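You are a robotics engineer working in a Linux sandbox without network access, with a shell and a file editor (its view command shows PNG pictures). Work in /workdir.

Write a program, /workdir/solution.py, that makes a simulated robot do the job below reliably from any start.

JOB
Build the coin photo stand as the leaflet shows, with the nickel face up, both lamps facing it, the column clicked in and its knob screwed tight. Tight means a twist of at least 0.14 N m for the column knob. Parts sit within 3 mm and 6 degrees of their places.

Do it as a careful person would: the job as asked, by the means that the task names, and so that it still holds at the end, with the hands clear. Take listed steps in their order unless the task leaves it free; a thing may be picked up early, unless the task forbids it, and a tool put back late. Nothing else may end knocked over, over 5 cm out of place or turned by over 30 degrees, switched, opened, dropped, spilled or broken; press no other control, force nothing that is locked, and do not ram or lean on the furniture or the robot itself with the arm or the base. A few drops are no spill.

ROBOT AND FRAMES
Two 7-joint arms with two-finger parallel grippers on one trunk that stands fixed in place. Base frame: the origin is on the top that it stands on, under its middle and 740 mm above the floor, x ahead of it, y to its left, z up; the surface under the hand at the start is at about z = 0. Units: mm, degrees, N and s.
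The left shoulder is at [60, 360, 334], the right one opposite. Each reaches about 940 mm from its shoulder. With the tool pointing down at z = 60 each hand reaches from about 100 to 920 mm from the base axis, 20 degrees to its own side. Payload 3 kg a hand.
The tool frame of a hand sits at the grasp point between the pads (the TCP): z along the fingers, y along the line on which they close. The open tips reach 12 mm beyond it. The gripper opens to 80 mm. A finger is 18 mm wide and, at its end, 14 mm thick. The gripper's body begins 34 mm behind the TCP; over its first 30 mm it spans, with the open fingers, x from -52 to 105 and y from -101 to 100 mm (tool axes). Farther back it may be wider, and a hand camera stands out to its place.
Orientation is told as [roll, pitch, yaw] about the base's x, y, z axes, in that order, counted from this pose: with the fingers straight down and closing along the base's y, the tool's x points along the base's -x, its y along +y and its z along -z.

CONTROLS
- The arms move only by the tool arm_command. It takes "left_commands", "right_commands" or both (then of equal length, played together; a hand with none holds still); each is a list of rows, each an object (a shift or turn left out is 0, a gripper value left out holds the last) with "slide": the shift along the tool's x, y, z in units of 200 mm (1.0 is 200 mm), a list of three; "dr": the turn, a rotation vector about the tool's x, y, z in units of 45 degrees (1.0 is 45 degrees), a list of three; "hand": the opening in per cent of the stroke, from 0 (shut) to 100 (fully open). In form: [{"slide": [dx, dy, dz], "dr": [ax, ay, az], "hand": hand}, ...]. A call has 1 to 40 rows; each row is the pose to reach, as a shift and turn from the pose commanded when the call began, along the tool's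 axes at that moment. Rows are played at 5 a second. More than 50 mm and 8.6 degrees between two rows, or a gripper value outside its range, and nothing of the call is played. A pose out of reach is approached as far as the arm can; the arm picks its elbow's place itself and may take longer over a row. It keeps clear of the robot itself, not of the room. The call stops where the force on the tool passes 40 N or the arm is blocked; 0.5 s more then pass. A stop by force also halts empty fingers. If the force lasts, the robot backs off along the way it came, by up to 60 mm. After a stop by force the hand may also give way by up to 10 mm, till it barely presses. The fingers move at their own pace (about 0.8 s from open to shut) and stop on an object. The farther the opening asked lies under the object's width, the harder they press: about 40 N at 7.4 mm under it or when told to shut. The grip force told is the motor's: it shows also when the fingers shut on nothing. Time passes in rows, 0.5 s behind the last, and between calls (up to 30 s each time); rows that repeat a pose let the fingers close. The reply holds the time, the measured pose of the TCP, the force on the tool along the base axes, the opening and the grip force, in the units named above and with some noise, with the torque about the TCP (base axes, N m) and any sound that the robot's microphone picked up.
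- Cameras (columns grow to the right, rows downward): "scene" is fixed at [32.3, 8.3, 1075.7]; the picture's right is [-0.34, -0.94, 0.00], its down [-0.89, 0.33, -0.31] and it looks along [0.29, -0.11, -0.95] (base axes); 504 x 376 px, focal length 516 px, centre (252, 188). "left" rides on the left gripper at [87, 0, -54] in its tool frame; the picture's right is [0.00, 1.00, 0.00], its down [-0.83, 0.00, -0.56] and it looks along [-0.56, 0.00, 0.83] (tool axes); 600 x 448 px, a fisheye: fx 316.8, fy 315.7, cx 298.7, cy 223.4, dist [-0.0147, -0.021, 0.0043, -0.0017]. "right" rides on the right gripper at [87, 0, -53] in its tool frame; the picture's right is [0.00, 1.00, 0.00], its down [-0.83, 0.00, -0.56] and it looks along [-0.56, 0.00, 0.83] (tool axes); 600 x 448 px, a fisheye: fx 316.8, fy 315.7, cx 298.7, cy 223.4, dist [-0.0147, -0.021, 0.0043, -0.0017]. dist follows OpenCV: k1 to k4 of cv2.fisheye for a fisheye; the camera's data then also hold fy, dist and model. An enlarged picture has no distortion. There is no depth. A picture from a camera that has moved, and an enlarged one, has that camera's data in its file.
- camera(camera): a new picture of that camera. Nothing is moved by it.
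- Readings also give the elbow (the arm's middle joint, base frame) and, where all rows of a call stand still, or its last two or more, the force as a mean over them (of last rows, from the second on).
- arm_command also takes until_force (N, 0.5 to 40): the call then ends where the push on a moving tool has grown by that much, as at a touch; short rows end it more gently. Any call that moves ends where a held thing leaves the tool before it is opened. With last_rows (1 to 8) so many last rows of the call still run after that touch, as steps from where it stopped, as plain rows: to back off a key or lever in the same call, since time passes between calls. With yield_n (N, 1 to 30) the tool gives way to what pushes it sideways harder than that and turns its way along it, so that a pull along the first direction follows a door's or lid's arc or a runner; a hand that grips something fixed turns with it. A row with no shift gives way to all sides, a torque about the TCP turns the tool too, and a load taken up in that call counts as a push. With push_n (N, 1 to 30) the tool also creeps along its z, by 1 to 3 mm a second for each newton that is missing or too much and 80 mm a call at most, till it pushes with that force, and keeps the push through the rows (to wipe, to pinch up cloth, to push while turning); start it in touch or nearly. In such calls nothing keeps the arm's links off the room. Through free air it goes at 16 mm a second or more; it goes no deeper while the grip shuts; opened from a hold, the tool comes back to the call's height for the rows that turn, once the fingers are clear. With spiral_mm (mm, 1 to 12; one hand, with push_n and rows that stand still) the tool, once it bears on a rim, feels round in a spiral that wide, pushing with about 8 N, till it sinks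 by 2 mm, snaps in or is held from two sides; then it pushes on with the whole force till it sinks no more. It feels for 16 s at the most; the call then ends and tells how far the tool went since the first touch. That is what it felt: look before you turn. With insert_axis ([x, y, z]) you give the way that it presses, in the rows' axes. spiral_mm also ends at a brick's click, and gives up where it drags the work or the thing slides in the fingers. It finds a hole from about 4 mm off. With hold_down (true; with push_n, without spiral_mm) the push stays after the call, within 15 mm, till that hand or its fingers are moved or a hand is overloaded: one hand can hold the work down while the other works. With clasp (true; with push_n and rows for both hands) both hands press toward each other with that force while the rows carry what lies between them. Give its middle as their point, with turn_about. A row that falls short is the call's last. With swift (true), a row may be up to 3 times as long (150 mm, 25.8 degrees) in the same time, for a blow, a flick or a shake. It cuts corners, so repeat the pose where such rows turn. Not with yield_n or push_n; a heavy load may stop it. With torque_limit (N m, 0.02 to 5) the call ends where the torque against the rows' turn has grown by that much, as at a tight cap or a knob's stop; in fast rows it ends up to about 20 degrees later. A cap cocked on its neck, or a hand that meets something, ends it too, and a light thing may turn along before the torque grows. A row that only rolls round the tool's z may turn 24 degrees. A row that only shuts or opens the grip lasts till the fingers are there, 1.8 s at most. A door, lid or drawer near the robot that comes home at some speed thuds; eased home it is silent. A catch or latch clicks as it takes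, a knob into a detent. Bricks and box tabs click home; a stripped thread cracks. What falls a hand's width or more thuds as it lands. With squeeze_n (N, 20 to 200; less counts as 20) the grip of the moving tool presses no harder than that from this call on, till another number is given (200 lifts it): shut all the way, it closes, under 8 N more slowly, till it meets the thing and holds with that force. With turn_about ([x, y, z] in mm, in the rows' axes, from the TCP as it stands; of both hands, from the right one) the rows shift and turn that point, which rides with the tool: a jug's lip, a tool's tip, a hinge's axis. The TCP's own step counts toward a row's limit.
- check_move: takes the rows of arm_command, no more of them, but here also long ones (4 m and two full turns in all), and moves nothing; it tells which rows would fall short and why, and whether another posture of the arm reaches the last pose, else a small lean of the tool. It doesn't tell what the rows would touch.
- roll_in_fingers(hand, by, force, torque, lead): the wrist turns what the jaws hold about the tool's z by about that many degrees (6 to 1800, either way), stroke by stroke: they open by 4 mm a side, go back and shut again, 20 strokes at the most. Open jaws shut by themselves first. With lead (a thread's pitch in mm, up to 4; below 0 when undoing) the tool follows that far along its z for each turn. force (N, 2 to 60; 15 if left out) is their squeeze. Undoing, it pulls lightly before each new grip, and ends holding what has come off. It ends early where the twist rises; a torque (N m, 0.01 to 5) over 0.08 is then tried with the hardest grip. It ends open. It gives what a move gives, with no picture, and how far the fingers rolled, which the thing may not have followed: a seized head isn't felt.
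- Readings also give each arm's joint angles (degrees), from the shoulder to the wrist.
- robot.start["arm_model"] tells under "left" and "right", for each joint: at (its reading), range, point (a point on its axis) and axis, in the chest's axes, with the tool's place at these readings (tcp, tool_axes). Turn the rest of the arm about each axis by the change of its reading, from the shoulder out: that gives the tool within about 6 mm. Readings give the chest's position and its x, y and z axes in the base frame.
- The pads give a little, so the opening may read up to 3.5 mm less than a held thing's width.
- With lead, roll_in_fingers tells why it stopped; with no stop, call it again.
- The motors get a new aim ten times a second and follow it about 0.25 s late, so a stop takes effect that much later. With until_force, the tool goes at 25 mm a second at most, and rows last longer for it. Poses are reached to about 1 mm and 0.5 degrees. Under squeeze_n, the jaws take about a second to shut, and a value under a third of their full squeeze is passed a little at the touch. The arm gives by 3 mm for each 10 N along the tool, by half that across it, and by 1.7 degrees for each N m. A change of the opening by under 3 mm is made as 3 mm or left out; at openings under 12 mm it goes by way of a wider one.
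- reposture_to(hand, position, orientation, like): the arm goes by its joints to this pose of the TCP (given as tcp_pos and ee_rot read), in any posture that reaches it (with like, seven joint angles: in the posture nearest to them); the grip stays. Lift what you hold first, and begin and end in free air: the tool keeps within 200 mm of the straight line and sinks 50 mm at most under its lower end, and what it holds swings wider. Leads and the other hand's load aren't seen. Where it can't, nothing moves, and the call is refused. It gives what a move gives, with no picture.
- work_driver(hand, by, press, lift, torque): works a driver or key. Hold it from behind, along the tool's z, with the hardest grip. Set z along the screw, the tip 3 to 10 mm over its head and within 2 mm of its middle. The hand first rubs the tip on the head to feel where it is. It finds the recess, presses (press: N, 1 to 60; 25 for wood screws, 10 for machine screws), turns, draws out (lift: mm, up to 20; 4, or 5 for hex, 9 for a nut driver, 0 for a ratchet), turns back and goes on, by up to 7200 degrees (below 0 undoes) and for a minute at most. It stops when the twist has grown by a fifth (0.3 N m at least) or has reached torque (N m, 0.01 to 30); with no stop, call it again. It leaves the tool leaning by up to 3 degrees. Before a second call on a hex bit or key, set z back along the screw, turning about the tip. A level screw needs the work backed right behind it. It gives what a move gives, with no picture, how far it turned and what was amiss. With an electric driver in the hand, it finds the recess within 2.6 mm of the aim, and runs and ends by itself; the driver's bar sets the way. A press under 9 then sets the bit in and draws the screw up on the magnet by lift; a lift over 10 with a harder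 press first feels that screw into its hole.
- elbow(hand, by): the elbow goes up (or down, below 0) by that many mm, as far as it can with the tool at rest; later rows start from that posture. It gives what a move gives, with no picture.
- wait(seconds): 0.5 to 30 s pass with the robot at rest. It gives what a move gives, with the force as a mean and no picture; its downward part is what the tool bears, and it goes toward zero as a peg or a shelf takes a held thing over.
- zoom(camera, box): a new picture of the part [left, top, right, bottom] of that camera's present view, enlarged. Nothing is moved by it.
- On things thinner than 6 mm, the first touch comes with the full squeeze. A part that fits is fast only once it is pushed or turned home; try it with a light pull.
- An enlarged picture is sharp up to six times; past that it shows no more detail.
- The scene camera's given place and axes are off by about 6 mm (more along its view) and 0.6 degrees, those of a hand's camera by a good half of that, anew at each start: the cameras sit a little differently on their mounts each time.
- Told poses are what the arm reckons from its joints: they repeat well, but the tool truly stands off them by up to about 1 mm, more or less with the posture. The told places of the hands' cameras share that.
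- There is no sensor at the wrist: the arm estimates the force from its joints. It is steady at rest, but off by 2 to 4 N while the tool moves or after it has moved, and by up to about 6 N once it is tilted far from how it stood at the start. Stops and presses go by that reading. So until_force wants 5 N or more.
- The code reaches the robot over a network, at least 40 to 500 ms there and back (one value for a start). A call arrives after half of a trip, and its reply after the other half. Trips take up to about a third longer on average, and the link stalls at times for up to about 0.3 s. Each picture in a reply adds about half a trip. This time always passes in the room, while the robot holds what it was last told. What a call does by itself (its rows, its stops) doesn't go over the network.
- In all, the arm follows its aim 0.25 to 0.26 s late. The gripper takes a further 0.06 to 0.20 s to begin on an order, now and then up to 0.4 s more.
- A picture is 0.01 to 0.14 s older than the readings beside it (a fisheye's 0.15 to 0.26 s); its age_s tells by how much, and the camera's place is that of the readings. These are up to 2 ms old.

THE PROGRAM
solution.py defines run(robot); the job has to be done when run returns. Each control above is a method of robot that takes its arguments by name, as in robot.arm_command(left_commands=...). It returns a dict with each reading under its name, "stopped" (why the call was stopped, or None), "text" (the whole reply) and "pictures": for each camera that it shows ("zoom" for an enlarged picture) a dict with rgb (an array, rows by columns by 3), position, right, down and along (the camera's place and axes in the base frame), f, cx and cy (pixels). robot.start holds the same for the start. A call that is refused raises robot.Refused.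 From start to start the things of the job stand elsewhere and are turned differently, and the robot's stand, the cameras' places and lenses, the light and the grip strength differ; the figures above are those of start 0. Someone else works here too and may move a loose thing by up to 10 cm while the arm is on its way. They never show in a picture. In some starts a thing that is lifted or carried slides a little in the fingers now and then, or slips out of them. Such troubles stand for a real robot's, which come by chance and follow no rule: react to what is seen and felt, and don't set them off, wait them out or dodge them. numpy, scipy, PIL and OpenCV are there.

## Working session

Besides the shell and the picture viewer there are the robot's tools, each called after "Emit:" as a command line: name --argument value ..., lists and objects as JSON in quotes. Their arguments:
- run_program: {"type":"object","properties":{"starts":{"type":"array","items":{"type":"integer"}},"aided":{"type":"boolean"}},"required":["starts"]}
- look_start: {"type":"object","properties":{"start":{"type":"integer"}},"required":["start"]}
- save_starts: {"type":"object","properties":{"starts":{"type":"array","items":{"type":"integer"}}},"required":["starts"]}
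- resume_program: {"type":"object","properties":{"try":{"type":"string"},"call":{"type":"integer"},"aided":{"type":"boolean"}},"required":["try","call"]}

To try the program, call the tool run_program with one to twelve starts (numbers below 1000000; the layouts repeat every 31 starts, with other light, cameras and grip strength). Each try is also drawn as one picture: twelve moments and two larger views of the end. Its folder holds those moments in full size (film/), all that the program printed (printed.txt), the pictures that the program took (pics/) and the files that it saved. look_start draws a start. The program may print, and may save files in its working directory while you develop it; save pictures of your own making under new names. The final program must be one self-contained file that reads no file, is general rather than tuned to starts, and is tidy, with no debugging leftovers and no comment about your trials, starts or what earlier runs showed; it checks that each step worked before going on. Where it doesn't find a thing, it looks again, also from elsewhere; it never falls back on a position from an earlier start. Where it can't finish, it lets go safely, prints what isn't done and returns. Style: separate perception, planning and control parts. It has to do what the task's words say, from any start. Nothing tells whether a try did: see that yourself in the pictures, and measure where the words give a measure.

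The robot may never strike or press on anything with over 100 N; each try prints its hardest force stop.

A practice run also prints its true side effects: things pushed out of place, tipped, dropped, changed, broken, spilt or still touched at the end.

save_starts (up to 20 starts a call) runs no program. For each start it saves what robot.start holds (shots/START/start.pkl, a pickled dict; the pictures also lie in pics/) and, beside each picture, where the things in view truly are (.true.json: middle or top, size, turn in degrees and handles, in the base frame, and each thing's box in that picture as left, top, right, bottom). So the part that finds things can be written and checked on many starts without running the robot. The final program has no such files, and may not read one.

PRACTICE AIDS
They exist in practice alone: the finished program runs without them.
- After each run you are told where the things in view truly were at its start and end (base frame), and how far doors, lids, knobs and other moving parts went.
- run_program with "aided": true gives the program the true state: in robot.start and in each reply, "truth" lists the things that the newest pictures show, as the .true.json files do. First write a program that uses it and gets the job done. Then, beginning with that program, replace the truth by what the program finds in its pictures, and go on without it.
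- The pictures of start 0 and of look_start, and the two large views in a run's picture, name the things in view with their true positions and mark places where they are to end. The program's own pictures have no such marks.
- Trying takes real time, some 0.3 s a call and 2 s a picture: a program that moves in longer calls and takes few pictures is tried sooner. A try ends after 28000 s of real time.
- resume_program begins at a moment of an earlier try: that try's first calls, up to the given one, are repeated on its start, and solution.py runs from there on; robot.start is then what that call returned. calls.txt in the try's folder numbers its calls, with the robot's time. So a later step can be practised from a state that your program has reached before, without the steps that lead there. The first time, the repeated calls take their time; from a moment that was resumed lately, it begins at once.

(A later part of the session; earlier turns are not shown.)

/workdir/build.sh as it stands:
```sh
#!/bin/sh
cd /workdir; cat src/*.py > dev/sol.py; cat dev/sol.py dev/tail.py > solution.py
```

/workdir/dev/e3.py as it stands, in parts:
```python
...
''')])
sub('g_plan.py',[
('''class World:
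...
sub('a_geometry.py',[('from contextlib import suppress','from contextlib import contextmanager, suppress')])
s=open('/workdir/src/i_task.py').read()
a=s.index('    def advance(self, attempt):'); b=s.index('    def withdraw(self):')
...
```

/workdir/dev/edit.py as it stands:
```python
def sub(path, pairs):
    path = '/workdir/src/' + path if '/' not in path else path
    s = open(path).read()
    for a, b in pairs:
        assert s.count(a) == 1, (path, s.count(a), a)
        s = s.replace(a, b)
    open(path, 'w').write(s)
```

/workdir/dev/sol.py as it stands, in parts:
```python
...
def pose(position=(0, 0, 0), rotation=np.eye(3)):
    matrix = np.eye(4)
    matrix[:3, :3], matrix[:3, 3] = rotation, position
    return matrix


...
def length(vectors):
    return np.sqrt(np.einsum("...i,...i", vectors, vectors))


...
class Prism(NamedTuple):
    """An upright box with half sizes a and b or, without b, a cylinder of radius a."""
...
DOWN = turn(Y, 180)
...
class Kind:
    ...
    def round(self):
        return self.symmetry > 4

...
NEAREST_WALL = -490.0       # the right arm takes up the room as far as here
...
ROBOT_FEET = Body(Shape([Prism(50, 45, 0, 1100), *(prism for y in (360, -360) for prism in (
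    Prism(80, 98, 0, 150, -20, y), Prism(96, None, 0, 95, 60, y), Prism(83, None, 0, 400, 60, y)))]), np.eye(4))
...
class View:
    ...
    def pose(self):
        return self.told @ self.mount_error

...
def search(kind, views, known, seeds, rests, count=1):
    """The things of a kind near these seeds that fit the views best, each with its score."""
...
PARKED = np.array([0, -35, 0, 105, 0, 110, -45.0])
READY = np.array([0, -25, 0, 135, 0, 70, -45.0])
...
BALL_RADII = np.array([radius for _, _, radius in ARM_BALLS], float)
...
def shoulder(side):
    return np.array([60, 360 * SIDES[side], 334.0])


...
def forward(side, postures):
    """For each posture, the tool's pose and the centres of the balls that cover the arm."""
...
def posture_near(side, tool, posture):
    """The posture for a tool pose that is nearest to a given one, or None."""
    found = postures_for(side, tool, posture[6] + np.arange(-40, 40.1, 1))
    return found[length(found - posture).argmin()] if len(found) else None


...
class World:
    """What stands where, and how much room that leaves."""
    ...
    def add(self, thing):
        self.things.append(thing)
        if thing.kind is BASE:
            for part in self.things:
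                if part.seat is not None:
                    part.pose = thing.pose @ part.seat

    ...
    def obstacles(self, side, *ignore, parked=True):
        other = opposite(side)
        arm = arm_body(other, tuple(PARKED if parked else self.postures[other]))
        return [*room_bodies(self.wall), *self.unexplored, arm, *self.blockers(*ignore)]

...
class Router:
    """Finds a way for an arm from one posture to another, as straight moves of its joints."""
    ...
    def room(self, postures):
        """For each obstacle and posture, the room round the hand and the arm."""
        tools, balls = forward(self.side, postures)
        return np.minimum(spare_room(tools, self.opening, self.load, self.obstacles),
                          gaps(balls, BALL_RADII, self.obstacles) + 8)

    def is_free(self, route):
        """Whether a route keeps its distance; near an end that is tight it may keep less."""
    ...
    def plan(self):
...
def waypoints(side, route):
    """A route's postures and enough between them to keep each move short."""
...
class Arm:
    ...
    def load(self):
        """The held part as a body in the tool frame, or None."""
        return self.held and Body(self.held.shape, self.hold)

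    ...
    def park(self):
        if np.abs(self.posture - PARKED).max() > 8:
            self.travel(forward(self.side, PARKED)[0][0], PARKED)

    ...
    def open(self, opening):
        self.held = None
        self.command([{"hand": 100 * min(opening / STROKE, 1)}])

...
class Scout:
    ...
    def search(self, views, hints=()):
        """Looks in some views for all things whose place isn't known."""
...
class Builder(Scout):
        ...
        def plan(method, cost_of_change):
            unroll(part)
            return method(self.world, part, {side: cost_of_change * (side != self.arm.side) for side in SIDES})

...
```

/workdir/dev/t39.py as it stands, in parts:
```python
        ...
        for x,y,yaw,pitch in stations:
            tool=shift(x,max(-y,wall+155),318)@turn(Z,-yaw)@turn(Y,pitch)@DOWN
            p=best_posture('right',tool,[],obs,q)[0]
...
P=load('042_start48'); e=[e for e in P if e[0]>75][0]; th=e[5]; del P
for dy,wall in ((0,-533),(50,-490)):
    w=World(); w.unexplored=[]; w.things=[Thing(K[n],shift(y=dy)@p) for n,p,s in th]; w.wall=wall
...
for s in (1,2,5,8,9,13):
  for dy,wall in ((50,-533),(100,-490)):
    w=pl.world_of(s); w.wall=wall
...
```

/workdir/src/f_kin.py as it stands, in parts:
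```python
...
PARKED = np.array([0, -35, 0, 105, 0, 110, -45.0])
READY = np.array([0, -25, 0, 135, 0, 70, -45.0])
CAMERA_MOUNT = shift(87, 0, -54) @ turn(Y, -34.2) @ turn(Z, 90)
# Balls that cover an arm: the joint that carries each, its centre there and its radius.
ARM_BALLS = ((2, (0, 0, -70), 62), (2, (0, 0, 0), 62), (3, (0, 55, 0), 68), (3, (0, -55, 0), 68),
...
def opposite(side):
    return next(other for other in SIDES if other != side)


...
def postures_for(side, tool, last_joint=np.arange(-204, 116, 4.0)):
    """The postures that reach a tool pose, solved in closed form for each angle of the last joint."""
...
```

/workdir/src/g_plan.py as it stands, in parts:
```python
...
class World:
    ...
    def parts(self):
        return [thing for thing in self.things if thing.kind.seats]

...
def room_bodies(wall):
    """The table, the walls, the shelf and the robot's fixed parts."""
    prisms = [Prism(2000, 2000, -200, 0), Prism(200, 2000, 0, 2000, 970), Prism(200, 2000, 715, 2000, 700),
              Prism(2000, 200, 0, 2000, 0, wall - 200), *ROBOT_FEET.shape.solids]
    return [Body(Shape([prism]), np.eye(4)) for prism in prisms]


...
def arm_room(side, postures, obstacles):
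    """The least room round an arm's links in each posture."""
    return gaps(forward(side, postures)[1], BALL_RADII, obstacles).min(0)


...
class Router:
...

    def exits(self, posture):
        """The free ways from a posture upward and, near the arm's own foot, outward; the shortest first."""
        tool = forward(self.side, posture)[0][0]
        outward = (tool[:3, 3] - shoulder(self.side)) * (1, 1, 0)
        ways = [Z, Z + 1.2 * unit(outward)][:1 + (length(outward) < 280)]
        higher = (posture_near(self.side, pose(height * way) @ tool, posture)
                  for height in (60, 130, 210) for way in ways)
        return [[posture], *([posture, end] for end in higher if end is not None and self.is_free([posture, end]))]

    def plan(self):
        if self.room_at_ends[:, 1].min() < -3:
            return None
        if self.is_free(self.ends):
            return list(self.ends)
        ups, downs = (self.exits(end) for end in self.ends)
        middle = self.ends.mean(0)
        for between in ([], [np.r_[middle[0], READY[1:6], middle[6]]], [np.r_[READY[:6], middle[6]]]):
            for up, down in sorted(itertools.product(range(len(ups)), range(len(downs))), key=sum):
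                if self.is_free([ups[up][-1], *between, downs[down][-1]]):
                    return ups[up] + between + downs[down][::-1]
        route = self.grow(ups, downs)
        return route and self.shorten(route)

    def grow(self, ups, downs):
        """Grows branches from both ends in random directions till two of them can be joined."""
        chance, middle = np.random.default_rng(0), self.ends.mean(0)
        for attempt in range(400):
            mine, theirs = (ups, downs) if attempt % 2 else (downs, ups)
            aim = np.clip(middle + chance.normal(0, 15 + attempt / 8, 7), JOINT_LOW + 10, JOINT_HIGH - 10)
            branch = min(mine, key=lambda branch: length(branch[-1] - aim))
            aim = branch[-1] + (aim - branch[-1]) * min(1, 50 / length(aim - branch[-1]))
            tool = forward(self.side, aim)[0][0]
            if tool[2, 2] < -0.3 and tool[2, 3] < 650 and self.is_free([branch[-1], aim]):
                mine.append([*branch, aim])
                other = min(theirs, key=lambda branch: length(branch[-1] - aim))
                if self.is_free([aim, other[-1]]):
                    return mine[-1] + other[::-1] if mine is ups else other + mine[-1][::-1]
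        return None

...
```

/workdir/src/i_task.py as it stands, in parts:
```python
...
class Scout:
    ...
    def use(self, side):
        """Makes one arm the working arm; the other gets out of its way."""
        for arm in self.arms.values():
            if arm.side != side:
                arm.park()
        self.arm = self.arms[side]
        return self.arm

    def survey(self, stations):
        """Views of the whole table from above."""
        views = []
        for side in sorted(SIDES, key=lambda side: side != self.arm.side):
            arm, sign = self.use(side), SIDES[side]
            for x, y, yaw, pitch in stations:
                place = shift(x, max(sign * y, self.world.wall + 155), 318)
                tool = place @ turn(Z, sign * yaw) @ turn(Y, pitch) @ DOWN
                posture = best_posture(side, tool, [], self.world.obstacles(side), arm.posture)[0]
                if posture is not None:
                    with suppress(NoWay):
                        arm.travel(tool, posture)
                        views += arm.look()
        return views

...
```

```bash
cd /workdir && for s in 25 56 87; do head -10 runs/049_start$s/log.txt | cut -c1-420; python3 -c "
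import pickle;print('wall',pickle.load(open('runs/049_start$s/world.pkl','rb'))[1])"; done; grep -c leant runs/049*/log.txt
```

```text
1 t1 arm_ l commands=2 [519.2 297.9 330.3] [0. 0. 0.] w 79.9 g 0.0 F [-1.4 -0.2 -1.9] M [-0.12 -0.16  0.04]   
2 t2 arm_ r commands=2 [ 603.4 -121.2  330.1] [-0.  0. -0.] w 79.9 g 0.0 F [-0.2 -0.2 -1.3] M [ 0.04  0.11 -0.12]   
4 camera
5 t5 repo r  [ 511.5 -257.2  339.6] [ 0. 12. 20.] q [12,-7,1,124,-1,76,-6] w 79.9 g 0.1 F [-0.7 -0.5 -0.7] M [ 0.09  0.13 -0.18] dq1  
6 t7 repo r  [ 387.5 -350.6  336.3] [15. 20. 42.] q [4,-23,-2,139,-1,88,-37] w 79.9 g 0.1 F [-0.7  1.3 -1.5] M [ 0.09  0.   -0.15] dq0  
7 t8 repo r  [ 342.1 -300.4  490.9] [ 4.  8. 30.] q [2,-42,6,131,5,100,-23] w 79.9 g 0.0 F [-0.7 -0.1 -1.5] M [ 0.17 -0.01 -0.06] dq0  
8 t11 repo r  [ 247.2 -245.5  586. ] [-3. -2. 22.] q [17,-55,7,125,3,108,0] w 79.9 g 0.0 F [-0.6 -0.7 -0.2] M [-0.04 -0.25 -0.07] dq17 STOP the right forearm leant on something, up to 79 N hardest press of base, trunk or arm so far: 39 N stops so far: 1 stopped (right hand): the arm was blocked (forearm on something outside); the commanded pose is now the measured one
   # FAILED Traceback (most recent call last):
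  File "solution.py", line 2537, in run
    builder.build()
wall -538.0
1 t1 arm_ l commands=1 [450.7 260.3 338.4] [0. 0. 0.] w 79.9 g 0.0 F [-0.2 -0.1 -0.1] M [ 0.   -0.01  0.  ]   
2 t2 arm_ r commands=2 [ 597.9 -148.8  330.2] [0. 0. 0.] w 79.9 g 0.0 F [-1.3 -0.5  0.4] M [ 0.11 -0.19 -0.11]   
4 camera
5 t5 repo r  [ 501.8 -273.8  336.8] [ 1. 12. 20.] q [12,-10,0,127,-1,75,-8] w 79.9 g 0.1 F [ 0.2 -0.1  0.7] M [ 0.09  0.01 -0.08] dq2  
6 t7 repo r  [ 378.8 -356.2  331.7] [16. 19. 43.] q [3,-24,-2,141,-1,88,-38] w 79.9 g 0.0 F [-1.1  0.  -1.7] M [ 0.05 -0.01  0.06] dq0  
7 t8 repo r  [ 323.6 -295.4  478.1] [ 3.  7. 25.] q [1,-47,7,136,6,98,-18] w 79.9 g 0.1 F [-1.7 -0.3 -0.5] M [ 0.21 -0.05 -0.05] dq1  
8 t10 repo r  [ 210.2 -228.9  563.9] [-4. -6. 12.] q [20,-63,10,132,4,106,16] w 79.9 g 0.0 F [1.2 0.8 0.6] M [ 0.02  0.22 -0.09] dq22 STOP the right forearm leant on something, up to 32 N stops so far: 1 stopped (right hand): the arm was blocked (forearm on something outside); the commanded pose is now the measured one
   # FAILED Traceback (most recent call last):
  File "solution.py", line 2537, in run
    builder.build()
wall -538.0
1 t1 arm_ l commands=3 [505.4 288.6 330.4] [ 0. -0.  0.] w 80.0 g 0.1 F [-1.1  0.2  0.8] M [-0.04 -0.06  0.  ]   
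2 t2 arm_ r commands=1 [ 507.7 -116.2  340.1] [0. 0. 0.] w 80.0 g 0.0 F [0.1 0.1 0.1] M [0.01 0.04 0.02]   
4 camera
5 t6 repo r  [386.7 -85.1 472.7] [-4. -6. 54.] q [31,-28,8,128,2,74,-16] w 80.0 g 0.0 F [-0.2  0.6 -1.9] M [ 0.14 -0.07 -0.04] dq0  
6 t8 repo r  [ 426.7 -354.8  587.7] [-10. -15.  11.] q [-7,-41,8,123,-2,81,-10] w 80.0 g 0.0 F [ 1.5  0.5 -0.8] M [-0.07  0.22 -0.21] dq0  
7 t9 repo r  [ 366.8 -359.9  642.4] [-0. -0. 45.] q [1,-35,-1,105,0,110,-44] w 80.0 g 0.0 F [ 0.1 -0.2 -0.9] M [ 0.    0.25 -0.26] dq1  
8 t11 repo l  [392.7 430.5 317.7] [-0. 20.  0.] q [-7,-24,-3,142,-4,80,-8] w 80.0 g 0.0 F [ 0.4 -0.4  0.7] M [-0.17  0.05  0.01] dq0  
10 camera
11 t14 repo l  [445.8 369.1 341.3] [-7. 27. -3.] q [32,-13,-33,127,-1,92,0] w 80.0 g 0.1 F [-0.3  0.7  1.7] M [-0.09 -0.06  0.18] dq2  
12 t16 repo l  [484.  299.9 378.6] [ 0. 33.  0.] q [70,-2,-62,111,2,103,8] w 80.0 g 0.0 F [0.5 0.3 2. ] M [-0.15 -0.06  0.03] dq6  
wall -535.0
runs/049_start23/log.txt:0
runs/049_start25/log.txt:1
runs/049_start56/log.txt:1
runs/049_start87/log.txt:0
```

```bash
cd /workdir/dev && export OMP_NUM_THREADS=1 && python3 - <<'E'
from vw import *
w=World(); w.wall=-538
for s,qq in ((25,[17,-55,7,125,3,108,0]),(56,[20,-63,10,132,4,106,16])):
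    t,b=forward('right',np.array(qq,float))
    print([(c.round().astype(int).tolist(),round(c[1]-r)) for c,r in zip(b[0][:7],BALL_RADII)])
obs=w.obstacles('right')
for p in ([603.4,-121.2,330.1],[597.9,-148.8,330.2]):
    q=posture_near('right',pose(p)@DOWN,np.array([20,8,3,110,0,62,24.]))
    r=Router('right',q,PARKED,80,None,obs).plan()
    for x in r: print(x.round(), (forward('right',x)[1][0][:,1]-BALL_RADII).min().round())
    print([x.round() for x in waypoints('right',r)])
E
```

```text
[([-133, -419, 475], -481), ([-188, -436, 515], -498), ([-165, -361, 577], -429), ([-126, -463, 588], -531), ([-114, -389, 683], -451), ([-36, -356, 713], -418), ([34, -327, 740], -402)]
[([-146, -435, 446], -497), ([-205, -456, 477], -518), ([-197, -381, 541], -449), ([-152, -480, 558], -548), ([-148, -401, 650], -463), ([-74, -361, 681], -423), ([-7, -326, 709], -401)]
[ 21.   8.   3. 109.  -0.  63.  24.] -429.0
[  5. -23.  -3. 139.  -1.  88. -37.] -492.0
[  1. -61.  12. 123.  11. 112. -10.] -467.0
[  0. -35.   0. 105.   0. 110. -45.] -489.0
[array([ 13.,  -8.,  -0., 124.,  -1.,  76.,  -7.]), array([  5., -23.,  -3., 139.,  -1.,  88., -37.]), array([  3., -42.,   5., 131.,   5., 100., -24.]), array([  1., -61.,  12., 123.,  11., 112., -10.]), array([  0., -35.,   0., 105.,   0., 110., -45.])]
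[ 14.   5.   8. 112.  -1.  63.  22.] -442.0
[  2. -24.  -0. 141.  -1.  88. -38.] -485.0
[ -3. -69.  18. 131.  14. 110.  -0.] -440.0
[  0. -35.   0. 105.   0. 110. -45.] -489.0
[array([  8., -10.,   4., 127.,  -1.,  75.,  -8.]), array([  2., -24.,  -0., 141.,  -1.,  88., -38.]), array([ -1., -47.,   9., 136.,   6.,  99., -19.]), array([ -3., -69.,  18., 131.,  14., 110.,  -0.]), array([  0., -35.,   0., 105.,   0., 110., -45.])]
```

```bash
cd /workdir && python3 - <<'E'
import glob,re,numpy as np
rows=[]
for f in sorted(glob.glob('runs/04[0-9]_*/log.txt')+glob.glob('runs/03[4-9]_*/log.txt')):
    prev={}
    for l in open(f):
        m=re.search(r'repo (\w) .* q \[(.*?)\].* dq(\d+)',l)
        if m:
            q=list(map(int,m[2].split(','))); rows.append((int(m[3]),m[1],q,prev.get(m[1]),f[5:-8],l.split()[0],'STOP' in l)); prev[m[1]]=q
print(len(rows))
seen=set()
for r in sorted(rows,key=lambda r:-r[0])[:75]:
    k=tuple(np.round(np.array(r[2])/25))
    if k in seen or r[6]: continue
    seen.add(k); print(r[0],r[1],str(r[2]).replace(' ',''),'from',str(r[3]).replace(' ',''))
Q=np.array([r[2] for r in rows]); D=np.array([r[0] for r in rows])
for j,edges in ((1,(-99,-60,-50,-40,-20,-5,5,20,99)),(3,(0,60,100,140,155,163,180)),(5,(-40,-15,0,15,40,100,180))):
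    print('q%d'%(j+1),' '.join('%d..%d: n%d p50=%d p95=%d |'%(a,b,s.sum(),np.median(D[s]),np.percentile(D[s],95)) for a,b in zip(edges,edges[1:]) for s in [(Q[:,j]>=a)&(Q[:,j]<b)] if s.any()))
E
cd dev; export OMP_NUM_THREADS=1; python3 - <<'E'
from vw import *
w=World(); w.wall=-538; obs=w.obstacles('right')
R=Router('right',READY,PARKED,80,None,obs); print(R.is_free([READY,PARKED])); print(R.room(np.linspace(READY,PARKED,9)).round().min(0), R.room(np.linspace(READY,PARKED,9)).argmin(0))
q=np.array([21,8,3,109,0,63,24.])
for e in (READY,PARKED): print(R.room(np.linspace(q,e,9)).round().min(0), R.room(np.linspace(q,e,9)).argmin(0))
E
```

```text
9636
41 r [-4,0,-7,160,129,-18,-139] from [-15,0,-17,164,81,25,-66]
38 l [-49,1,1,164,-135,-21,-136] from [-45,3,0,163,-138,-21,-48]
37 l [15,-1,5,134,0,47,-42] from [16,10,4,137,-2,34,-41]
36 r [71,1,-20,136,-2,55,-188] from [69,-4,-24,143,8,51,-157]
30 l [22,0,0,140,-27,30,-84] from [24,-4,-1,136,16,44,-78]
30 l [2,0,48,123,0,57,-128] from [-6,3,41,128,0,49,-129]
28 l [4,-1,50,154,7,14,-12] from [6,-3,49,146,19,28,-52]
28 r [20,-66,7,134,2,105,12] from [-4,-47,6,137,5,98,-27]
27 l [3,-65,0,137,29,79,-30] from [40,-47,-1,130,7,57,-8]
26 l [39,0,14,159,0,21,24] from [38,2,13,151,3,33,-70]
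25 l [53,-1,1,161,-36,16,89] from [57,4,6,137,-14,30,45]
25 r [-21,-1,25,138,-22,44,-16] from [-35,-1,14,144,-58,26,-69]
24 r [37,-1,16,142,73,12,-68] from [41,3,18,134,34,29,-46]
23 l [-19,-32,-53,102,15,96,-105] from [6,-42,-41,116,-5,96,-94]
23 l [8,-1,35,157,2,24,12] from [7,1,36,152,1,33,-78]
22 r [46,-2,9,145,16,28,-49] from [42,4,3,126,14,57,-8]
22 r [30,2,16,158,-152,-20,-8] from [28,-3,15,161,-146,-23,71]
21 r [-15,0,-17,164,81,25,-66] from [-25,12,-23,164,43,64,1]
20 l [26,-1,37,138,12,33,-37] from [26,2,38,134,-4,41,36]
19 r [-108,0,70,154,14,55,13] from [-79,-6,42,156,3,52,-47]
17 r [47,0,3,142,2,32,-26] from [49,-5,8,148,-11,26,36]
17 l [34,-1,26,148,1,33,-82] from [20,-5,13,139,1,46,-69]
17 r [10,-1,10,160,1,21,2] from [12,-3,6,156,7,31,-71]
17 r [9,1,-11,113,6,77,-154] from [10,-3,-10,124,9,68,-85]
17 l [51,2,-46,117,4,95,5] from [30,-10,-32,130,0,88,-2]
17 l [36,2,0,144,10,45,-152] from [38,-7,2,147,11,50,-148]
17 l [8,0,37,152,0,28,63] from [-1,-5,25,144,0,40,-12]
16 l [43,2,-6,144,10,45,-151] from [42,-13,-5,154,14,44,-124]
16 r [7,-2,-4,121,-13,57,70] from [12,-6,2,145,-18,39,88]
16 l [-45,3,0,163,-138,-21,-48] from [-35,5,-6,160,-143,-21,44]
16 l [14,0,8,133,0,47,53] from [14,12,8,136,-3,32,56]
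16 l [45,1,18,130,0,49,-38] from [36,4,7,130,-1,46,-45]
16 r [12,-2,14,141,0,41,-24] from [1,16,1,139,-1,25,-12]
15 r [-110,0,72,154,15,55,12] from [-77,-7,40,157,4,52,-47]
q2 -99..-60: n54 p50=2 p95=10 | -60..-50: n278 p50=1 p95=2 | -50..-40: n382 p50=1 p95=2 | -40..-20: n2040 p50=1 p95=2 | -20..-5: n1531 p50=1 p95=4 | -5..5: n1359 p50=4 p95=14 | 5..20: n1753 p50=1 p95=5 | 20..99: n2239 p50=1 p95=3 |
q4 0..60: n70 p50=1 p95=4 | 60..100: n930 p50=1 p95=2 | 100..140: n5756 p50=1 p95=6 | 140..155: n2128 p50=1 p95=6 | 155..163: n675 p50=1 p95=7 | 163..180: n77 p50=2 p95=12 |
q6 -40..-15: n137 p50=3 p95=10 | -15..0: n66 p50=2 p95=6 | 0..15: n173 p50=2 p95=6 | 15..40: n1975 p50=1 p95=6 | 40..100: n6385 p50=1 p95=5 | 100..180: n900 p50=1 p95=5 |
False
[ 25.  25.  -0. -11.   1.   6.  -6.   9.  25.] [0 0 2 2 2 2 2 2 0]
[25. 25. 25. 25. 25. 25. 25. 25. 25.] [0 0 0 0 0 0 0 0 0]
[ 25.  25.  21. -24. -63. -52. -24.  -9.  25.] [0 0 2 2 2 2 2 2 0]
```

```bash
cd /workdir/dev; export OMP_NUM_THREADS=1; python3 - <<'E'
from vw import *
import re
rows=[]
for f in sorted(glob.glob('../runs/0[234][0-9]_*/log.txt')):
    for l in open(f):
        m=re.search(r'repo (\w) .* q \[(.*?)\].* dq(\d+)',l)
        if m and ',' in m[2]: rows.append((int(m[3]),list(map(int,m[2].split(','))),m[1],'STOP' in l))
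Q=np.array([r[1] for r in rows],float); D=np.array([r[0] for r in rows])
b=forward('left',Q)[1]; W=(b[:,9]+b[:,10])/2-shoulder('left'); ang=np.degrees(np.arctan2(length(W[:,:2]),W[:,2]))
ok=abs(Q[:,1])>12
e=(0,10,14,18,21,24,28,35,50,180)
for a,c in zip(e,e[1:]):
    s=ok&(ang>=a)&(ang<c)
    if s.any(): print(a,c,s.sum(),np.median(D[s]),np.percentile(D[s],95),D[s].max())
for i in np.argsort(-D*ok)[:22]: print(D[i],rows[i][2],Q[i].astype(int).tolist(),round(ang[i]),rows[i][3])
w=World(); w.wall=-538; obs=w.obstacles('right')
for P in ([0,-35,0,105,0,110,-45],[0,-42,0,112,0,110,-45],[0,-45,0,120,0,105,-45],[0,-42,0,120,0,102,-45],[0,-45,0,115,0,110,-45],[0,-40,0,115,0,105,-45]):
  for RD in (READY,np.array([0,-32,0,137,0,75,-45.])):
    P=np.array(P,float); R=Router('right',RD,P,80,None,obs); t,b=forward('left',P); W=(b[0,9]+b[0,10])/2-shoulder('left')
    print(P,RD[1],t[0][:3,3].round(),round(np.degrees(np.arctan2(W[0],W[2]))),R.is_free([RD,P]),R.room(np.linspace(RD,P,15)).min().round())
print(forward('left',np.array([0,-32,0,137,0,75,-45.]))[0][0][:3,3])
E
```

```text
10 14 3 27.0 27.9 28
14 18 6 0.0 20.75 22
18 21 64 0.0 3.0 24
21 24 1045 1.0 2.0 3
24 28 248 1.0 2.0 3
28 35 869 0.0 1.0 7
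35 50 1090 1.0 2.0 23
50 180 8246 1.0 3.0 66
66 r [54, 34, 16, 112, -15, 36, -44] 95 True
59 r [56, 54, 12, 72, -11, 55, -36] 93 True
54 l [60, 60, 18, 57, -20, 55, -155] 90 True
44 r [17, 17, -29, 139, 36, 67, -10] 93 True
43 r [16, 17, -28, 139, 36, 67, -10] 94 True
28 r [20, -66, 7, 134, 2, 105, 12] 11 False
27 l [3, -65, 0, 137, 29, 79, -30] 12 False
26 r [19, -64, 10, 132, 3, 106, 14] 14 False
24 l [-5, -58, 0, 139, 27, 64, -67] 21 False
24 l [-5, -58, 0, 139, 27, 64, -67] 21 False
24 l [-5, -58, 0, 139, 27, 64, -67] 21 False
23 l [-19, -32, -53, 102, 15, 96, -105] 43 False
22 r [20, -63, 10, 132, 4, 106, 16] 14 True
22 l [-19, -33, -53, 102, 15, 96, -105] 42 False
17 r [17, -55, 7, 125, 3, 108, 0] 16 True
15 l [-10, 23, 36, 121, 0, 62, 5] 86 True
9 r [-13, 20, 5, 131, 56, 55, 37] 93 True
8 r [4, 25, -3, 146, -4, -6, -174] 108 False
8 l [-30, 13, 5, 161, 2, -22, -131] 107 False
7 l [-16, -50, -36, 110, -13, 92, -94] 31 False
7 r [4, -22, 0, 134, -2, 66, -20] 53 True
7 r [63, -14, -61, 161, 136, -18, -137] 87 False
[  0. -35.   0. 105.   0. 110. -45.] -25.0 [367. 360. 642.] 23 False -11.0
[  0. -35.   0. 105.   0. 110. -45.] -32.0 [367. 360. 642.] 23 False -3.0
[  0. -42.   0. 112.   0. 110. -45.] -25.0 [330. 360. 626.] 20 False 3.0
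[  0. -42.   0. 112.   0. 110. -45.] -32.0 [330. 360. 626.] 20 True 22.0
[  0. -45.   0. 120.   0. 105. -45.] -25.0 [332. 360. 588.] 22 False 13.0
[  0. -45.   0. 120.   0. 105. -45.] -32.0 [332. 360. 588.] 22 True 25.0
[  0. -42.   0. 120.   0. 102. -45.] -25.0 [356. 360. 578.] 25 False 11.0
[  0. -42.   0. 120.   0. 102. -45.] -32.0 [356. 360. 578.] 25 True 25.0
[  0. -45.   0. 115.   0. 110. -45.] -25.0 [316. 360. 618.] 19 False 9.0
[  0. -45.   0. 115.   0. 110. -45.] -32.0 [316. 360. 618.] 19 True 25.0
[  0. -40.   0. 115.   0. 105. -45.] -25.0 [358. 360. 601.] 24 False 3.0
[  0. -40.   0. 115.   0. 105. -45.] -32.0 [358. 360. 601.] 24 True 20.0
[442.78 360.   419.  ]
```

```bash
cd /workdir/dev; export OMP_NUM_THREADS=1; python3 - <<'E'
from vw import *
import re
Q=[]
for f in sorted(glob.glob('../runs/04[4-9]_*/log.txt')):
    L=open(f).readlines()
    for l,n in zip(L,L[1:]):
        m=re.search(r'repo r .* q \[(.*?)\]',l)
        if m and n.strip().endswith('camera'): Q.append(list(map(float,m[1].split(','))))
Q=np.array(Q)[::6]; print(len(Q))
for wall in (-690,-515):
  w=World(); w.wall=wall; w.unexplored=[]; obs=w.obstacles('right')
  for V in ([0,-25,0,135,0,70],[0,-40,0,135,0,85],[0,-45,0,135,0,90],[0,-45,0,145,0,80],[0,-40,0,145,0,75],[0,-50,0,145,0,85],[8,-45,0,140,0,85]):
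    n=0;m=0;d=0
    for q in Q:
        R=Router('right',q,PARKED,80,None,obs)
        if R.room(q[None]).min()<5: continue
        m+=1
        if R.is_free([q,PARKED]): d+=1; continue
        n+=R.is_free([q,np.r_[V,(q[6]-45)/2],PARKED])
    print(wall,V,forward('left',np.r_[V,0.])[0][0][:3,3].round(),m,d,n,flush=True)
E
```

```text
132
-690 [0, -25, 0, 135, 0, 70] [478. 360. 394.] 131 0 0
-690 [0, -40, 0, 135, 0, 85] [398. 360. 471.] 131 0 36
-690 [0, -45, 0, 135, 0, 90] [367. 360. 491.] 131 0 91
-690 [0, -45, 0, 145, 0, 80] [375. 360. 423.] 131 0 78
-690 [0, -40, 0, 145, 0, 75] [400. 360. 402.] 131 0 31
-690 [0, -50, 0, 145, 0, 85] [349. 360. 442.] 131 0 122
-690 [8, -45, 0, 140, 0, 85] [370. 316. 458.] 131 0 92
-515 [0, -25, 0, 135, 0, 70] [478. 360. 394.] 116 0 0
-515 [0, -40, 0, 135, 0, 85] [398. 360. 471.] 116 0 20
-515 [0, -45, 0, 135, 0, 90] [367. 360. 491.] 116 0 68
-515 [0, -45, 0, 145, 0, 80] [375. 360. 423.] 116 0 59
-515 [0, -40, 0, 145, 0, 75] [400. 360. 402.] 116 0 23
-515 [0, -50, 0, 145, 0, 85] [349. 360. 442.] 116 0 91
-515 [8, -45, 0, 140, 0, 85] [370. 316. 458.] 116 0 0
```

```bash
cd /workdir/dev; export OMP_NUM_THREADS=1; python3 - <<'E'
from edit import sub
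sub('f_kin.py',[('''READY = np.array([0, -25, 0, 135, 0, 70, -45.0])
''','''READY = np.array([0, -25, 0, 135, 0, 70, -45.0])
TUCKED = np.array([0, -50, 0, 145, 0, 85, -45.0])
''')])
sub('g_plan.py',[
('''        for between in ([], [np.r_[middle[0], READY[1:6], middle[6]]], [np.r_[READY[:6], middle[6]]]):
''','''        halts = [np.r_[posture[:6], middle[6]] for posture in (np.r_[middle[0], READY[1:]], READY, TUCKED)]
        for between in ([], *([halt] for halt in halts)):
'''),
('''            tool = forward(self.side, aim)[0][0]
            if tool[2, 2] < -0.3 and tool[2, 3] < 650 and self.is_free([branch[-1], aim]):
''','''            if self.may_halt(aim) and self.is_free([branch[-1], aim]):
'''),
('''    def exits(self, posture):
''','''    def may_halt(self, posture):
        """Whether a posture is plain, and has room even if the robot puts the elbow a little elsewhere."""
        tool = forward(self.side, posture)[0][0]
        if tool[2, 2] > -0.3 or tool[2, 3] > 650 or posture[1] < -55:
            return False
        alike = np.vstack([posture, postures_for(self.side, tool)])
        return arm_room(self.side, alike[np.abs(alike - posture).max(1) < 25], self.obstacles).min() > -10

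    def exits(self, posture):
'''),
('''    """The table, the walls, the shelf and the robot's fixed parts."""
''','''    """The table, the walls, the shelf and the robot's fixed parts; the arm's links keep further off the side wall."""
'''),
('''              Prism(2000, 200, 0, 2000, 0, wall - 200), *ROBOT_FEET.shape.solids]
''','''              Prism(2000, 200, 0, 2000, 0, wall - 200),
              Prism(2000, 200, 200, 2000, 0, min(wall + 18, NEAREST_WALL) - 200), *ROBOT_FEET.shape.solids]
'''),
])
sub('i_task.py',[('self.world.wall + 155','self.world.wall + 175'),
('''        """Makes one arm the working arm; the other gets out of its way."""
        for arm in self.arms.values():
            if arm.side != side:
                arm.park()
''','''        """Makes one arm the working arm; the other gets out of its way as far as it can."""
        with suppress(NoWay):
            self.arms[opposite(side)].park()
''')])
E
../build.sh; cat > t41.py <<'E'
from vw import *
import re
Q=[]
for f in sorted(glob.glob('../runs/04[4-9]_*/log.txt')):
    L=open(f).readlines()
    for l,n in zip(L,L[1:]):
        m=re.search(r'repo (\w) .* q \[(.*?)\]',l)
        if m and n.strip().endswith('camera'): Q.append((m[1],list(map(float,m[2].split(',')))))
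new=Router.may_halt
def old(self,p):
    t=forward(self.side,p)[0][0]; return t[2,2]<-.3 and t[2,3]<650
g=Router.grow; cnt=[0]
def grow(self,*a): cnt[0]+=1; return g(self,*a)
Router.grow=grow
for side,wall in (('right',-690),('right',-530),('left',-600)):
  w=World(); w.wall=wall; w.unexplored=[]; obs=w.obstacles(side); R=Router(side,READY,PARKED,80,None,obs)
  q=np.array([x for h,x in Q if h==side[0]]); q=q[R.room(q).min(0)>18]; rng=np.random.default_rng(0)
  pairs=[(a,PARKED) for a in q[::8]]+[(q[i],q[j]) for i,j in rng.integers(0,len(q),(150,2))]
  for f in (old,new):
    Router.may_halt=f; cnt[0]=0; t=time.time()
    n=sum(Router(side,a,b,80,None,obs).plan() is None for a,b in pairs)
    print(side,wall,f.__name__,len(pairs),'rrt',cnt[0],'fail',n,round(time.time()-t),flush=True)
E
timeout 570 python3 t41.py
```

```text
right -690 old 245 rrt 7 fail 0 18
right -690 may_halt 245 rrt 7 fail 0 19
right -530 old 232 rrt 21 fail 0 19
right -530 may_halt 232 rrt 21 fail 3 21
left -600 old 243 rrt 9 fail 0 19
left -600 may_halt 243 rrt 9 fail 0 19
```

```bash
cd /workdir/dev; export OMP_NUM_THREADS=1; sed -i 's/wall+155/wall+175/; s/((50,-533),(100,-490))/((50,-530),)/; s/((0,-533),(50,-490))/((0,-530),)/' t39.py; timeout 280 python3 t39.py > o1.txt; head -3 o1.txt; grep -c . o1.txt; grep -o "[^|]*!![^|]*" o1.txt; timeout 280 python3 pl.py 0 1 2 3 4 5 6 8 9 10 12 13 > o2.txt; grep -c . o2.txt; grep -o "[^|]*!![^|]*" o2.txt; grep -B4 -A3 SETBACK ../runs/049_start87/log.txt | cut -c1-200
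```

```text
-490 17 park 4 | -490 48 park 3 | -490 79 park 3 | None None 3 2 park 3 | 2 2 2 2 park 3 | 
-530 17 park 3 | -530 48 park 3 | -530 79 park 3 | 3 3 2 2 park 3 | 2 2 2 2 park 3 | 
-585 17 park 3 | -585 48 park 3 | -585 79 park 3 | 3 3 2 2 park 3 | 2 2 2 2 park 3 | 
10
 lamp r c5 t15/15 r!!12 0+1s 
12
 caps>[ 568. -340.] r c18 t10/8 r1!!!! 43+2s 
452 t662 arm_ l commands=6 [ 204.2 -195.7   50.2] [  9.  -1. -88.] w 34.8 g 27.9 F [ 1.5 -1.7  0.7] M [ 0.12  0.15 -0.02]   
453 t663 arm_ l commands=1 [ 204.4 -195.4   80.4] [  9.  -1. -88.] w 34.8 g 28.3 F [-1.1 -1.1  0.4] M [ 0.12 -0.07  0.01]   
454 t665 repo l  [ 320.8 -173.7  102.3] [   4.   -0. -110.] q [26,34,38,118,-39,37,-20] w 34.8 g 28.2 F [-0.5  0.1 -0.4] M [-0.19  0.04  0.15] dq1  
455 t667 repo l  [ 439.9 -130.5  155.2] [   7.   -4. -128.] q [1,37,54,115,-42,40,-49] w 0.0 g 18.7 F [ 0.7 -1.4  1.4] M [ 0.   -0.02  0.09] dq5 STOP heard: thud stopped (left hand): the held thing le
   # SETBACK the knob is not where it was
   # == knob 1
456 t668 arm_ l commands=1 [ 438.6 -131.1  155.2] [   7.   -4. -129.] w 30.0 g 0.0 F [ 0.9 -1.1  0.6] M [0.01 0.18 0.03]   
457 t670 arm_ l commands=9 [ 433.8 -129.3  194.7] [   7.   -4. -129.] w 30.0 g 0.1 F [ 0.3 -0.2  0. ] M [ 0.01  0.03 -0.14]   
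--
549 t972 repo r  [ 435.9 -177.5  394.4] [-0. -0. 14.] q [26,-25,0,135,0,70,12] w 38.9 g 27.6 F [ 0.1  1.5 -2.1] M [ 0.04  0.12 -0.23] dq0  
550 t974 repo r  [ 490.3 -138.6  293. ] [ 25.  22. -42.] q [20,-12,0,143,45,44,36] w 38.9 g 27.4 F [ 0.9  2.3 -1.9] M [-0.06  0.26 -0.03] dq2  
551 t976 repo r  [ 502.1 -260.2  158. ] [   0.   34. -130.] q [16,0,-1,150,90,19,59] w 38.9 g 27.7 F [-0.8  1.7 -0.2] M [-0.29  0.31 -0.16] dq5  
552 t978 repo r  [ 479.2 -293.9  127.5] [   0.   29. -146.] q [17,4,0,151,106,8,58] w 0.0 g 21.9 F [-0.4  1.4 -1.4] M [-0.02 -0.02 -0.16] dq29 STOP heard: thud stopped (right hand): the held thing lef
   # SETBACK the macro camera is not where it was
   # == macro camera 1
553 t979 arm_ r commands=1 [ 480.  -293.9  128.7] [   0.   29. -146.] w 30.0 g 0.0 F [-1.2  1.9 -1.9] M [-0.04 -0.08 -0.25]   
554 t981 arm_ r commands=9 [ 480.2 -293.7  169.6] [   0.   29. -146.] w 30.0 g 0.1 F [ 2.3  0.4 -1. ] M [-0.01  0.29 -0.14]   
--
587 t1037 repo r  [ 550.9 -301.8  137.3] [ -8. -25.  53.] q [-5,10,17,144,72,7,-110] w 39.2 g 28.2 F [-0.8  1.1 -1. ] M [-0.13  0.12 -0.16] dq3  
588 reposture_to REFUSED it found no way there; nothing moved {'position': [458.0, -370.0, 113.0], 'orientation': [-17.0, -9.0, 55.0], 'like': [-7.0, 10.0, 21.0, 148.0, 114.0, -11.0, -157.0]}
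589    # check every row is in reach
590 t1038 arm_ r commands=4 [ 493.5 -356.3  120.1] [-17. -16.  55.] q [-4,10,18,147,102,-5,-144] w 11.0 g 0.1 F [-0.8  1.4 -0.3] M [-0.15 -0.08 -0.19]  STOP stopped in row 4 (right hand): the held thi
   # SETBACK the macro camera is not where it was
   # == macro camera 2
591 t1041 arm_ r commands=9 [ 484.6 -349.7  157.9] [-17. -16.  55.] w 0.0 g 21.7 F [1.1 2.2 0.5] M [-0.19  0.14 -0.26]   
592 t1042 repo r  [ 484.5 -350.2  239.9] [-17. -16.  55.] q [-20,-21,27,162,34,16,-76] w 0.0 g 21.9 F [ 2.4  0.5 -1.6] M [-0.04  0.07 -0.12] dq1  
```

```bash
cd /workdir/dev; export OMP_NUM_THREADS=1; s=$(grep '!!' o2.txt | cut -d' ' -f1); echo world $s; cat src_bak_047/*.py > sol.py; python3 pl.py $s | cut -c1-150; ../build.sh; grep '!!' o2.txt | cut -c1-150
```

```text
world 9
9 55s stag r c3 t0/0 r212 1+0s | caps>[ 568. -340.] r c18 t10/8 r1!!!! 41+2s | caps r c3 t0/0 r123 0+0s | tube r c1 t0/0 r112 0+0s | lamp r c2 t0/0 r1
9 57s stag r c3 t0/0 r212 1+0s | caps>[ 568. -340.] r c18 t10/8 r1!!!! 43+2s | caps r c3 t0/0 r123 0+0s | tube r c1 t0/0 r112 0+0s | lamp r c2 t0/0 r1
```

Emit:
run_program --starts '[25,56,118,149,141,54]'

```text
start 25: the program ran to its end; ended at 2034 s after 1169 calls; force stops 0; side effects: none; picture: runs/050_start25/film.png
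truly, at the start (base frame, mm): photo stand base middle [281.0, 89.0, 20.0], turned 3.0 degrees; coin stage middle [279.0, 311.0, 18.0], turned 75.0 degrees; nickel capsule middle [280.0, 386.0, 13.0], turned -88.0 degrees; diffuser tube middle [394.0, 296.0, 28.0], turned -88.0 degrees; plug-in lamp middle [331.0, 434.0, 44.0], turned -35.0 degrees; plug-in lamp middle [435.0, 454.0, 44.0], turned -170.0 degrees; height spacer middle [318.0, -253.0, 46.0], turned 58.0 degrees; camera arm middle [319.0, -155.0, 18.0], turned -15.0 degrees; macro camera middle [152.0, -137.0, 19.0], turned -91.0 degrees; square column middle [405.0, -105.0, 80.0], turned -90.0 degrees; column knob middle [204.0, -196.0, 15.0], turned -33.0 degrees; photo stand leaflet middle [604.0, 11.0, 133.0], turned -86.0 degrees; stage parts board middle [342.0, 349.0, 11.0], turned -88.0 degrees; camera parts board middle [335.0, -170.0, 14.0], turned -90.0 degrees
truly, at the end (base frame, mm): photo stand base middle [281.0, 89.0, 20.0], turned 3.0 degrees; coin stage middle [282.0, 68.0, 28.0], turned -24.0 degrees; nickel capsule middle [282.0, 68.0, 39.0], turned -37.0 degrees; diffuser tube middle [283.0, 68.0, 44.0], turned -80.0 degrees; plug-in lamp middle [216.0, 64.0, 46.0], turned 94.0 degrees; plug-in lamp middle [348.0, 71.0, 46.0], turned -87.0 degrees; height spacer middle [277.0, 145.0, 78.0], turned 3.0 degrees; camera arm middle [279.0, 105.0, 125.0], turned 2.0 degrees; macro camera middle [766.0, 270.0, 20.0], turned -29.0 degrees; column knob middle [277.0, 144.0, 146.0], turned 152.0 degrees
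Trying again: the diffuser tube is not where it was.
Trying again: the fingers met something.
Trying again: the arm finds no way there.
Trying again: the arm falls short.
Trying again: the arm finds no way there.
Trying again: the macro camera is not where it was.
Trying again: the macro camera is not where it was.
Trying again: the macro camera is not where it was.
Trying again: the macro camera is not where it was.
Trying again: the macro camera is not where it was.
Trying again: the macro camera is not where it was.
Trying again: the macro camera is not where it was.
Stopped: a part can't be found. Not done: macro camera.

start 56: the program ran to its end; ended at 1280 s after 782 calls; force stops 0; side effects: none; picture: runs/050_start56/film.png
truly, at the start (base frame, mm): photo stand base middle [281.0, 89.0, 20.0], turned 3.0 degrees; coin stage middle [279.0, 311.0, 18.0], turned 75.0 degrees; nickel capsule middle [280.0, 386.0, 13.0], turned -88.0 degrees; diffuser tube middle [394.0, 296.0, 28.0], turned -88.0 degrees; plug-in lamp middle [331.0, 435.0, 44.0], turned -35.0 degrees; plug-in lamp middle [435.0, 454.0, 44.0], turned -170.0 degrees; height spacer middle [318.0, -253.0, 46.0], turned 58.0 degrees; camera arm middle [319.0, -155.0, 18.0], turned -15.0 degrees; macro camera middle [152.0, -137.0, 19.0], turned -91.0 degrees; square column middle [405.0, -105.0, 80.0], turned -90.0 degrees; column knob middle [204.0, -196.0, 15.0], turned -33.0 degrees; photo stand leaflet middle [604.0, 12.0, 133.0], turned -86.0 degrees; stage parts board middle [342.0, 349.0, 11.0], turned -88.0 degrees; camera parts board middle [335.0, -170.0, 14.0], turned -90.0 degrees
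truly, at the end (base frame, mm): photo stand base middle [281.0, 89.0, 20.0], turned 3.0 degrees; coin stage middle [282.0, 67.0, 28.0], turned 136.0 degrees; nickel capsule middle [283.0, 67.0, 39.0], turned -70.0 degrees; diffuser tube middle [282.0, 66.0, 44.0], turned -159.0 degrees; plug-in lamp middle [216.0, 63.0, 46.0], turned 93.0 degrees; plug-in lamp middle [348.0, 71.0, 46.0], turned -86.0 degrees; height spacer middle [277.0, 145.0, 78.0], turned 3.0 degrees; camera arm middle [279.0, 104.0, 125.0], turned 2.0 degrees; macro camera middle [280.0, 67.0, 130.0], turned 126.0 degrees; column knob middle [277.0, 144.0, 146.0], turned -30.0 degrees
Trying again: the nickel capsule is not where it was.
Trying again: the nickel capsule is not where it was.
Trying again: the macro camera is not where it was.
The stand is built.

start 118: the program ran to its end; ended at 1174 s after 625 calls; force stops 0; side effects: none; picture: runs/050_start118/film.png
truly, at the start (base frame, mm): photo stand base middle [281.0, 89.0, 20.0], turned 3.0 degrees; coin stage middle [279.0, 311.0, 18.0], turned 75.0 degrees; nickel capsule middle [280.0, 386.0, 13.0], turned -88.0 degrees; diffuser tube middle [394.0, 296.0, 28.0], turned -88.0 degrees; plug-in lamp middle [331.0, 434.0, 44.0], turned -35.0 degrees; plug-in lamp middle [435.0, 454.0, 44.0], turned -170.0 degrees; height spacer middle [318.0, -253.0, 46.0], turned 58.0 degrees; camera arm middle [319.0, -155.0, 18.0], turned -15.0 degrees; macro camera middle [152.0, -137.0, 19.0], turned -91.0 degrees; square column middle [405.0, -105.0, 80.0], turned -90.0 degrees; column knob middle [204.0, -196.0, 15.0], turned -33.0 degrees; photo stand leaflet middle [604.0, 11.0, 133.0], turned -86.0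 degrees; camera parts board middle [335.0, -170.0, 14.0], turned -90.0 degrees; stage parts board middle [342.0, 349.0, 11.0], turned -88.0 degrees
truly, at the end (base frame, mm): photo stand base middle [281.0, 89.0, 20.0], turned 3.0 degrees; coin stage middle [282.0, 67.0, 28.0], turned 137.0 degrees; nickel capsule middle [282.0, 67.0, 39.0], turned 125.0 degrees; diffuser tube middle [283.0, 67.0, 44.0], turned 6.0 degrees; plug-in lamp middle [216.0, 64.0, 46.0], turned 93.0 degrees; plug-in lamp middle [348.0, 71.0, 46.0], turned -87.0 degrees; height spacer middle [278.0, 144.0, 78.0], turned 3.0 degrees; camera arm middle [280.0, 105.0, 125.0], turned 3.0 degrees; macro camera middle [282.0, 68.0, 130.0], turned -68.0 degrees; column knob middle [278.0, 144.0, 146.0], turned -91.0 degrees
Trying again: the arm finds no way there.
The stand is built.

start 149: the program ran to its end; ended at 1264 s after 635 calls; force stops 0; side effects: none; picture: runs/050_start149/film.png
truly, at the start (base frame, mm): photo stand base middle [281.0, 89.0, 20.0], turned 3.0 degrees; coin stage middle [279.0, 311.0, 18.0], turned 75.0 degrees; nickel capsule middle [280.0, 386.0, 13.0], turned -88.0 degrees; diffuser tube middle [394.0, 296.0, 28.0], turned -88.0 degrees; plug-in lamp middle [331.0, 434.0, 44.0], turned -35.0 degrees; plug-in lamp middle [435.0, 454.0, 44.0], turned -170.0 degrees; height spacer middle [318.0, -253.0, 46.0], turned 58.0 degrees; camera arm middle [319.0, -155.0, 18.0], turned -15.0 degrees; macro camera middle [152.0, -137.0, 19.0], turned -91.0 degrees; square column middle [405.0, -105.0, 80.0], turned -90.0 degrees; column knob middle [204.0, -196.0, 15.0], turned -33.0 degrees; photo stand leaflet middle [604.0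, 11.0, 133.0], turned -86.0 degrees; stage parts board middle [342.0, 349.0, 11.0], turned -88.0 degrees; camera parts board middle [335.0, -170.0, 14.0], turned -90.0 degrees
truly, at the end (base frame, mm): photo stand base middle [281.0, 90.0, 20.0], turned 3.0 degrees; coin stage middle [282.0, 68.0, 28.0], turned 78.0 degrees; nickel capsule middle [282.0, 68.0, 39.0], turned -174.0 degrees; diffuser tube middle [282.0, 68.0, 44.0], turned 126.0 degrees; plug-in lamp middle [216.0, 64.0, 46.0], turned 94.0 degrees; plug-in lamp middle [347.0, 72.0, 46.0], turned -87.0 degrees; height spacer middle [277.0, 145.0, 78.0], turned 4.0 degrees; camera arm middle [279.0, 105.0, 125.0], turned 3.0 degrees; macro camera middle [281.0, 68.0, 130.0], turned -53.0 degrees; column knob middle [277.0, 145.0, 146.0], turned -15.0 degrees
The stand is built.

start 141: the program ran to its end; ended at 928 s after 562 calls; force stops 0; side effects: none; picture: runs/050_start141/film.png
truly, at the start (base frame, mm): photo stand base middle [343.0, 102.0, 20.0], turned -88.0 degrees; coin stage middle [275.0, 261.0, 18.0], turned -142.0 degrees; nickel capsule middle [275.0, 432.0, 13.0], turned 127.0 degrees; diffuser tube middle [392.0, 314.0, 28.0], turned 127.0 degrees; plug-in lamp middle [274.0, 369.0, 44.0], turned -107.0 degrees; plug-in lamp middle [367.0, 226.0, 24.0], turned 175.0 degrees; height spacer middle [416.0, -233.0, 46.0], turned 17.0 degrees; camera arm middle [225.0, -120.0, 18.0], turned 161.0 degrees; macro camera middle [324.0, -256.0, 49.0], turned 33.0 degrees; square column middle [372.0, -93.0, 80.0], turned -76.0 degrees; column knob middle [219.0, -253.0, 18.0], turned 153.0 degrees; stage parts board middle [335.0, 345.0, 11.0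], turned -90.0 degrees; photo stand leaflet middle [620.0, 27.0, 133.0], turned -89.0 degrees; camera parts board middle [320.0, -173.0, 14.0], turned -76.0 degrees
truly, at the end (base frame, mm): photo stand base middle [343.0, 102.0, 20.0], turned -88.0 degrees; coin stage middle [321.0, 101.0, 28.0], turned 85.0 degrees; nickel capsule middle [322.0, 100.0, 39.0], turned 69.0 degrees; diffuser tube middle [321.0, 101.0, 44.0], turned -112.0 degrees; plug-in lamp middle [319.0, 167.0, 46.0], turned 2.0 degrees; plug-in lamp middle [323.0, 35.0, 46.0], turned -178.0 degrees; height spacer middle [398.0, 103.0, 78.0], turned 92.0 degrees; camera arm middle [358.0, 102.0, 125.0], turned -89.0 degrees; macro camera middle [321.0, 101.0, 130.0], turned -130.0 degrees; column knob middle [398.0, 103.0, 146.0], turned -87.0 degrees
The stand is built.

start 54: the program ran to its end; ended at 1037 s after 614 calls; force stops 0; side effects: none; picture: runs/050_start54/film.png
truly, at the start (base frame, mm): photo stand base middle [327.0, -23.0, 20.0], turned 9.0 degrees; coin stage middle [312.0, 162.0, 18.0], turned 149.0 degrees; nickel capsule middle [222.0, 286.0, 12.0], turned -25.0 degrees; diffuser tube middle [403.0, 176.0, 28.0], turned 150.0 degrees; plug-in lamp middle [309.0, 335.0, 36.0], turned -154.0 degrees; plug-in lamp middle [425.0, 349.0, 8.0], turned -172.0 degrees; height spacer middle [316.0, -440.0, 46.0], turned 46.0 degrees; camera arm middle [202.0, -243.0, 17.0], turned -139.0 degrees; macro camera middle [444.0, -392.0, 49.0], turned -14.0 degrees; square column middle [402.0, -274.0, 80.0], turned -89.0 degrees; column knob middle [247.0, -414.0, 18.0], turned -28.0 degrees; photo stand leaflet middle [614.0, -166.0, 133.0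], turned -100.0 degrees; camera parts board middle [333.0, -340.0, 14.0], turned -89.0 degrees; stage parts board middle [335.0, 195.0, 11.0], turned -90.0 degrees
truly, at the end (base frame, mm): photo stand base middle [327.0, -23.0, 20.0], turned 9.0 degrees; coin stage middle [330.0, -45.0, 28.0], turned -142.0 degrees; nickel capsule middle [330.0, -45.0, 39.0], turned 156.0 degrees; diffuser tube middle [330.0, -44.0, 44.0], turned 159.0 degrees; plug-in lamp middle [265.0, -56.0, 46.0], turned 100.0 degrees; plug-in lamp middle [396.0, -34.0, 46.0], turned -81.0 degrees; height spacer middle [318.0, 31.0, 78.0], turned -81.0 degrees; camera arm middle [324.0, -8.0, 125.0], turned 9.0 degrees; macro camera middle [329.0, -44.0, 129.0], turned -65.0 degrees; square column middle [318.0, 31.0, 78.0], turned 9.0 degrees; column knob middle [318.0, 31.0, 146.0], turned -109.0 degrees
The stand is built.
```

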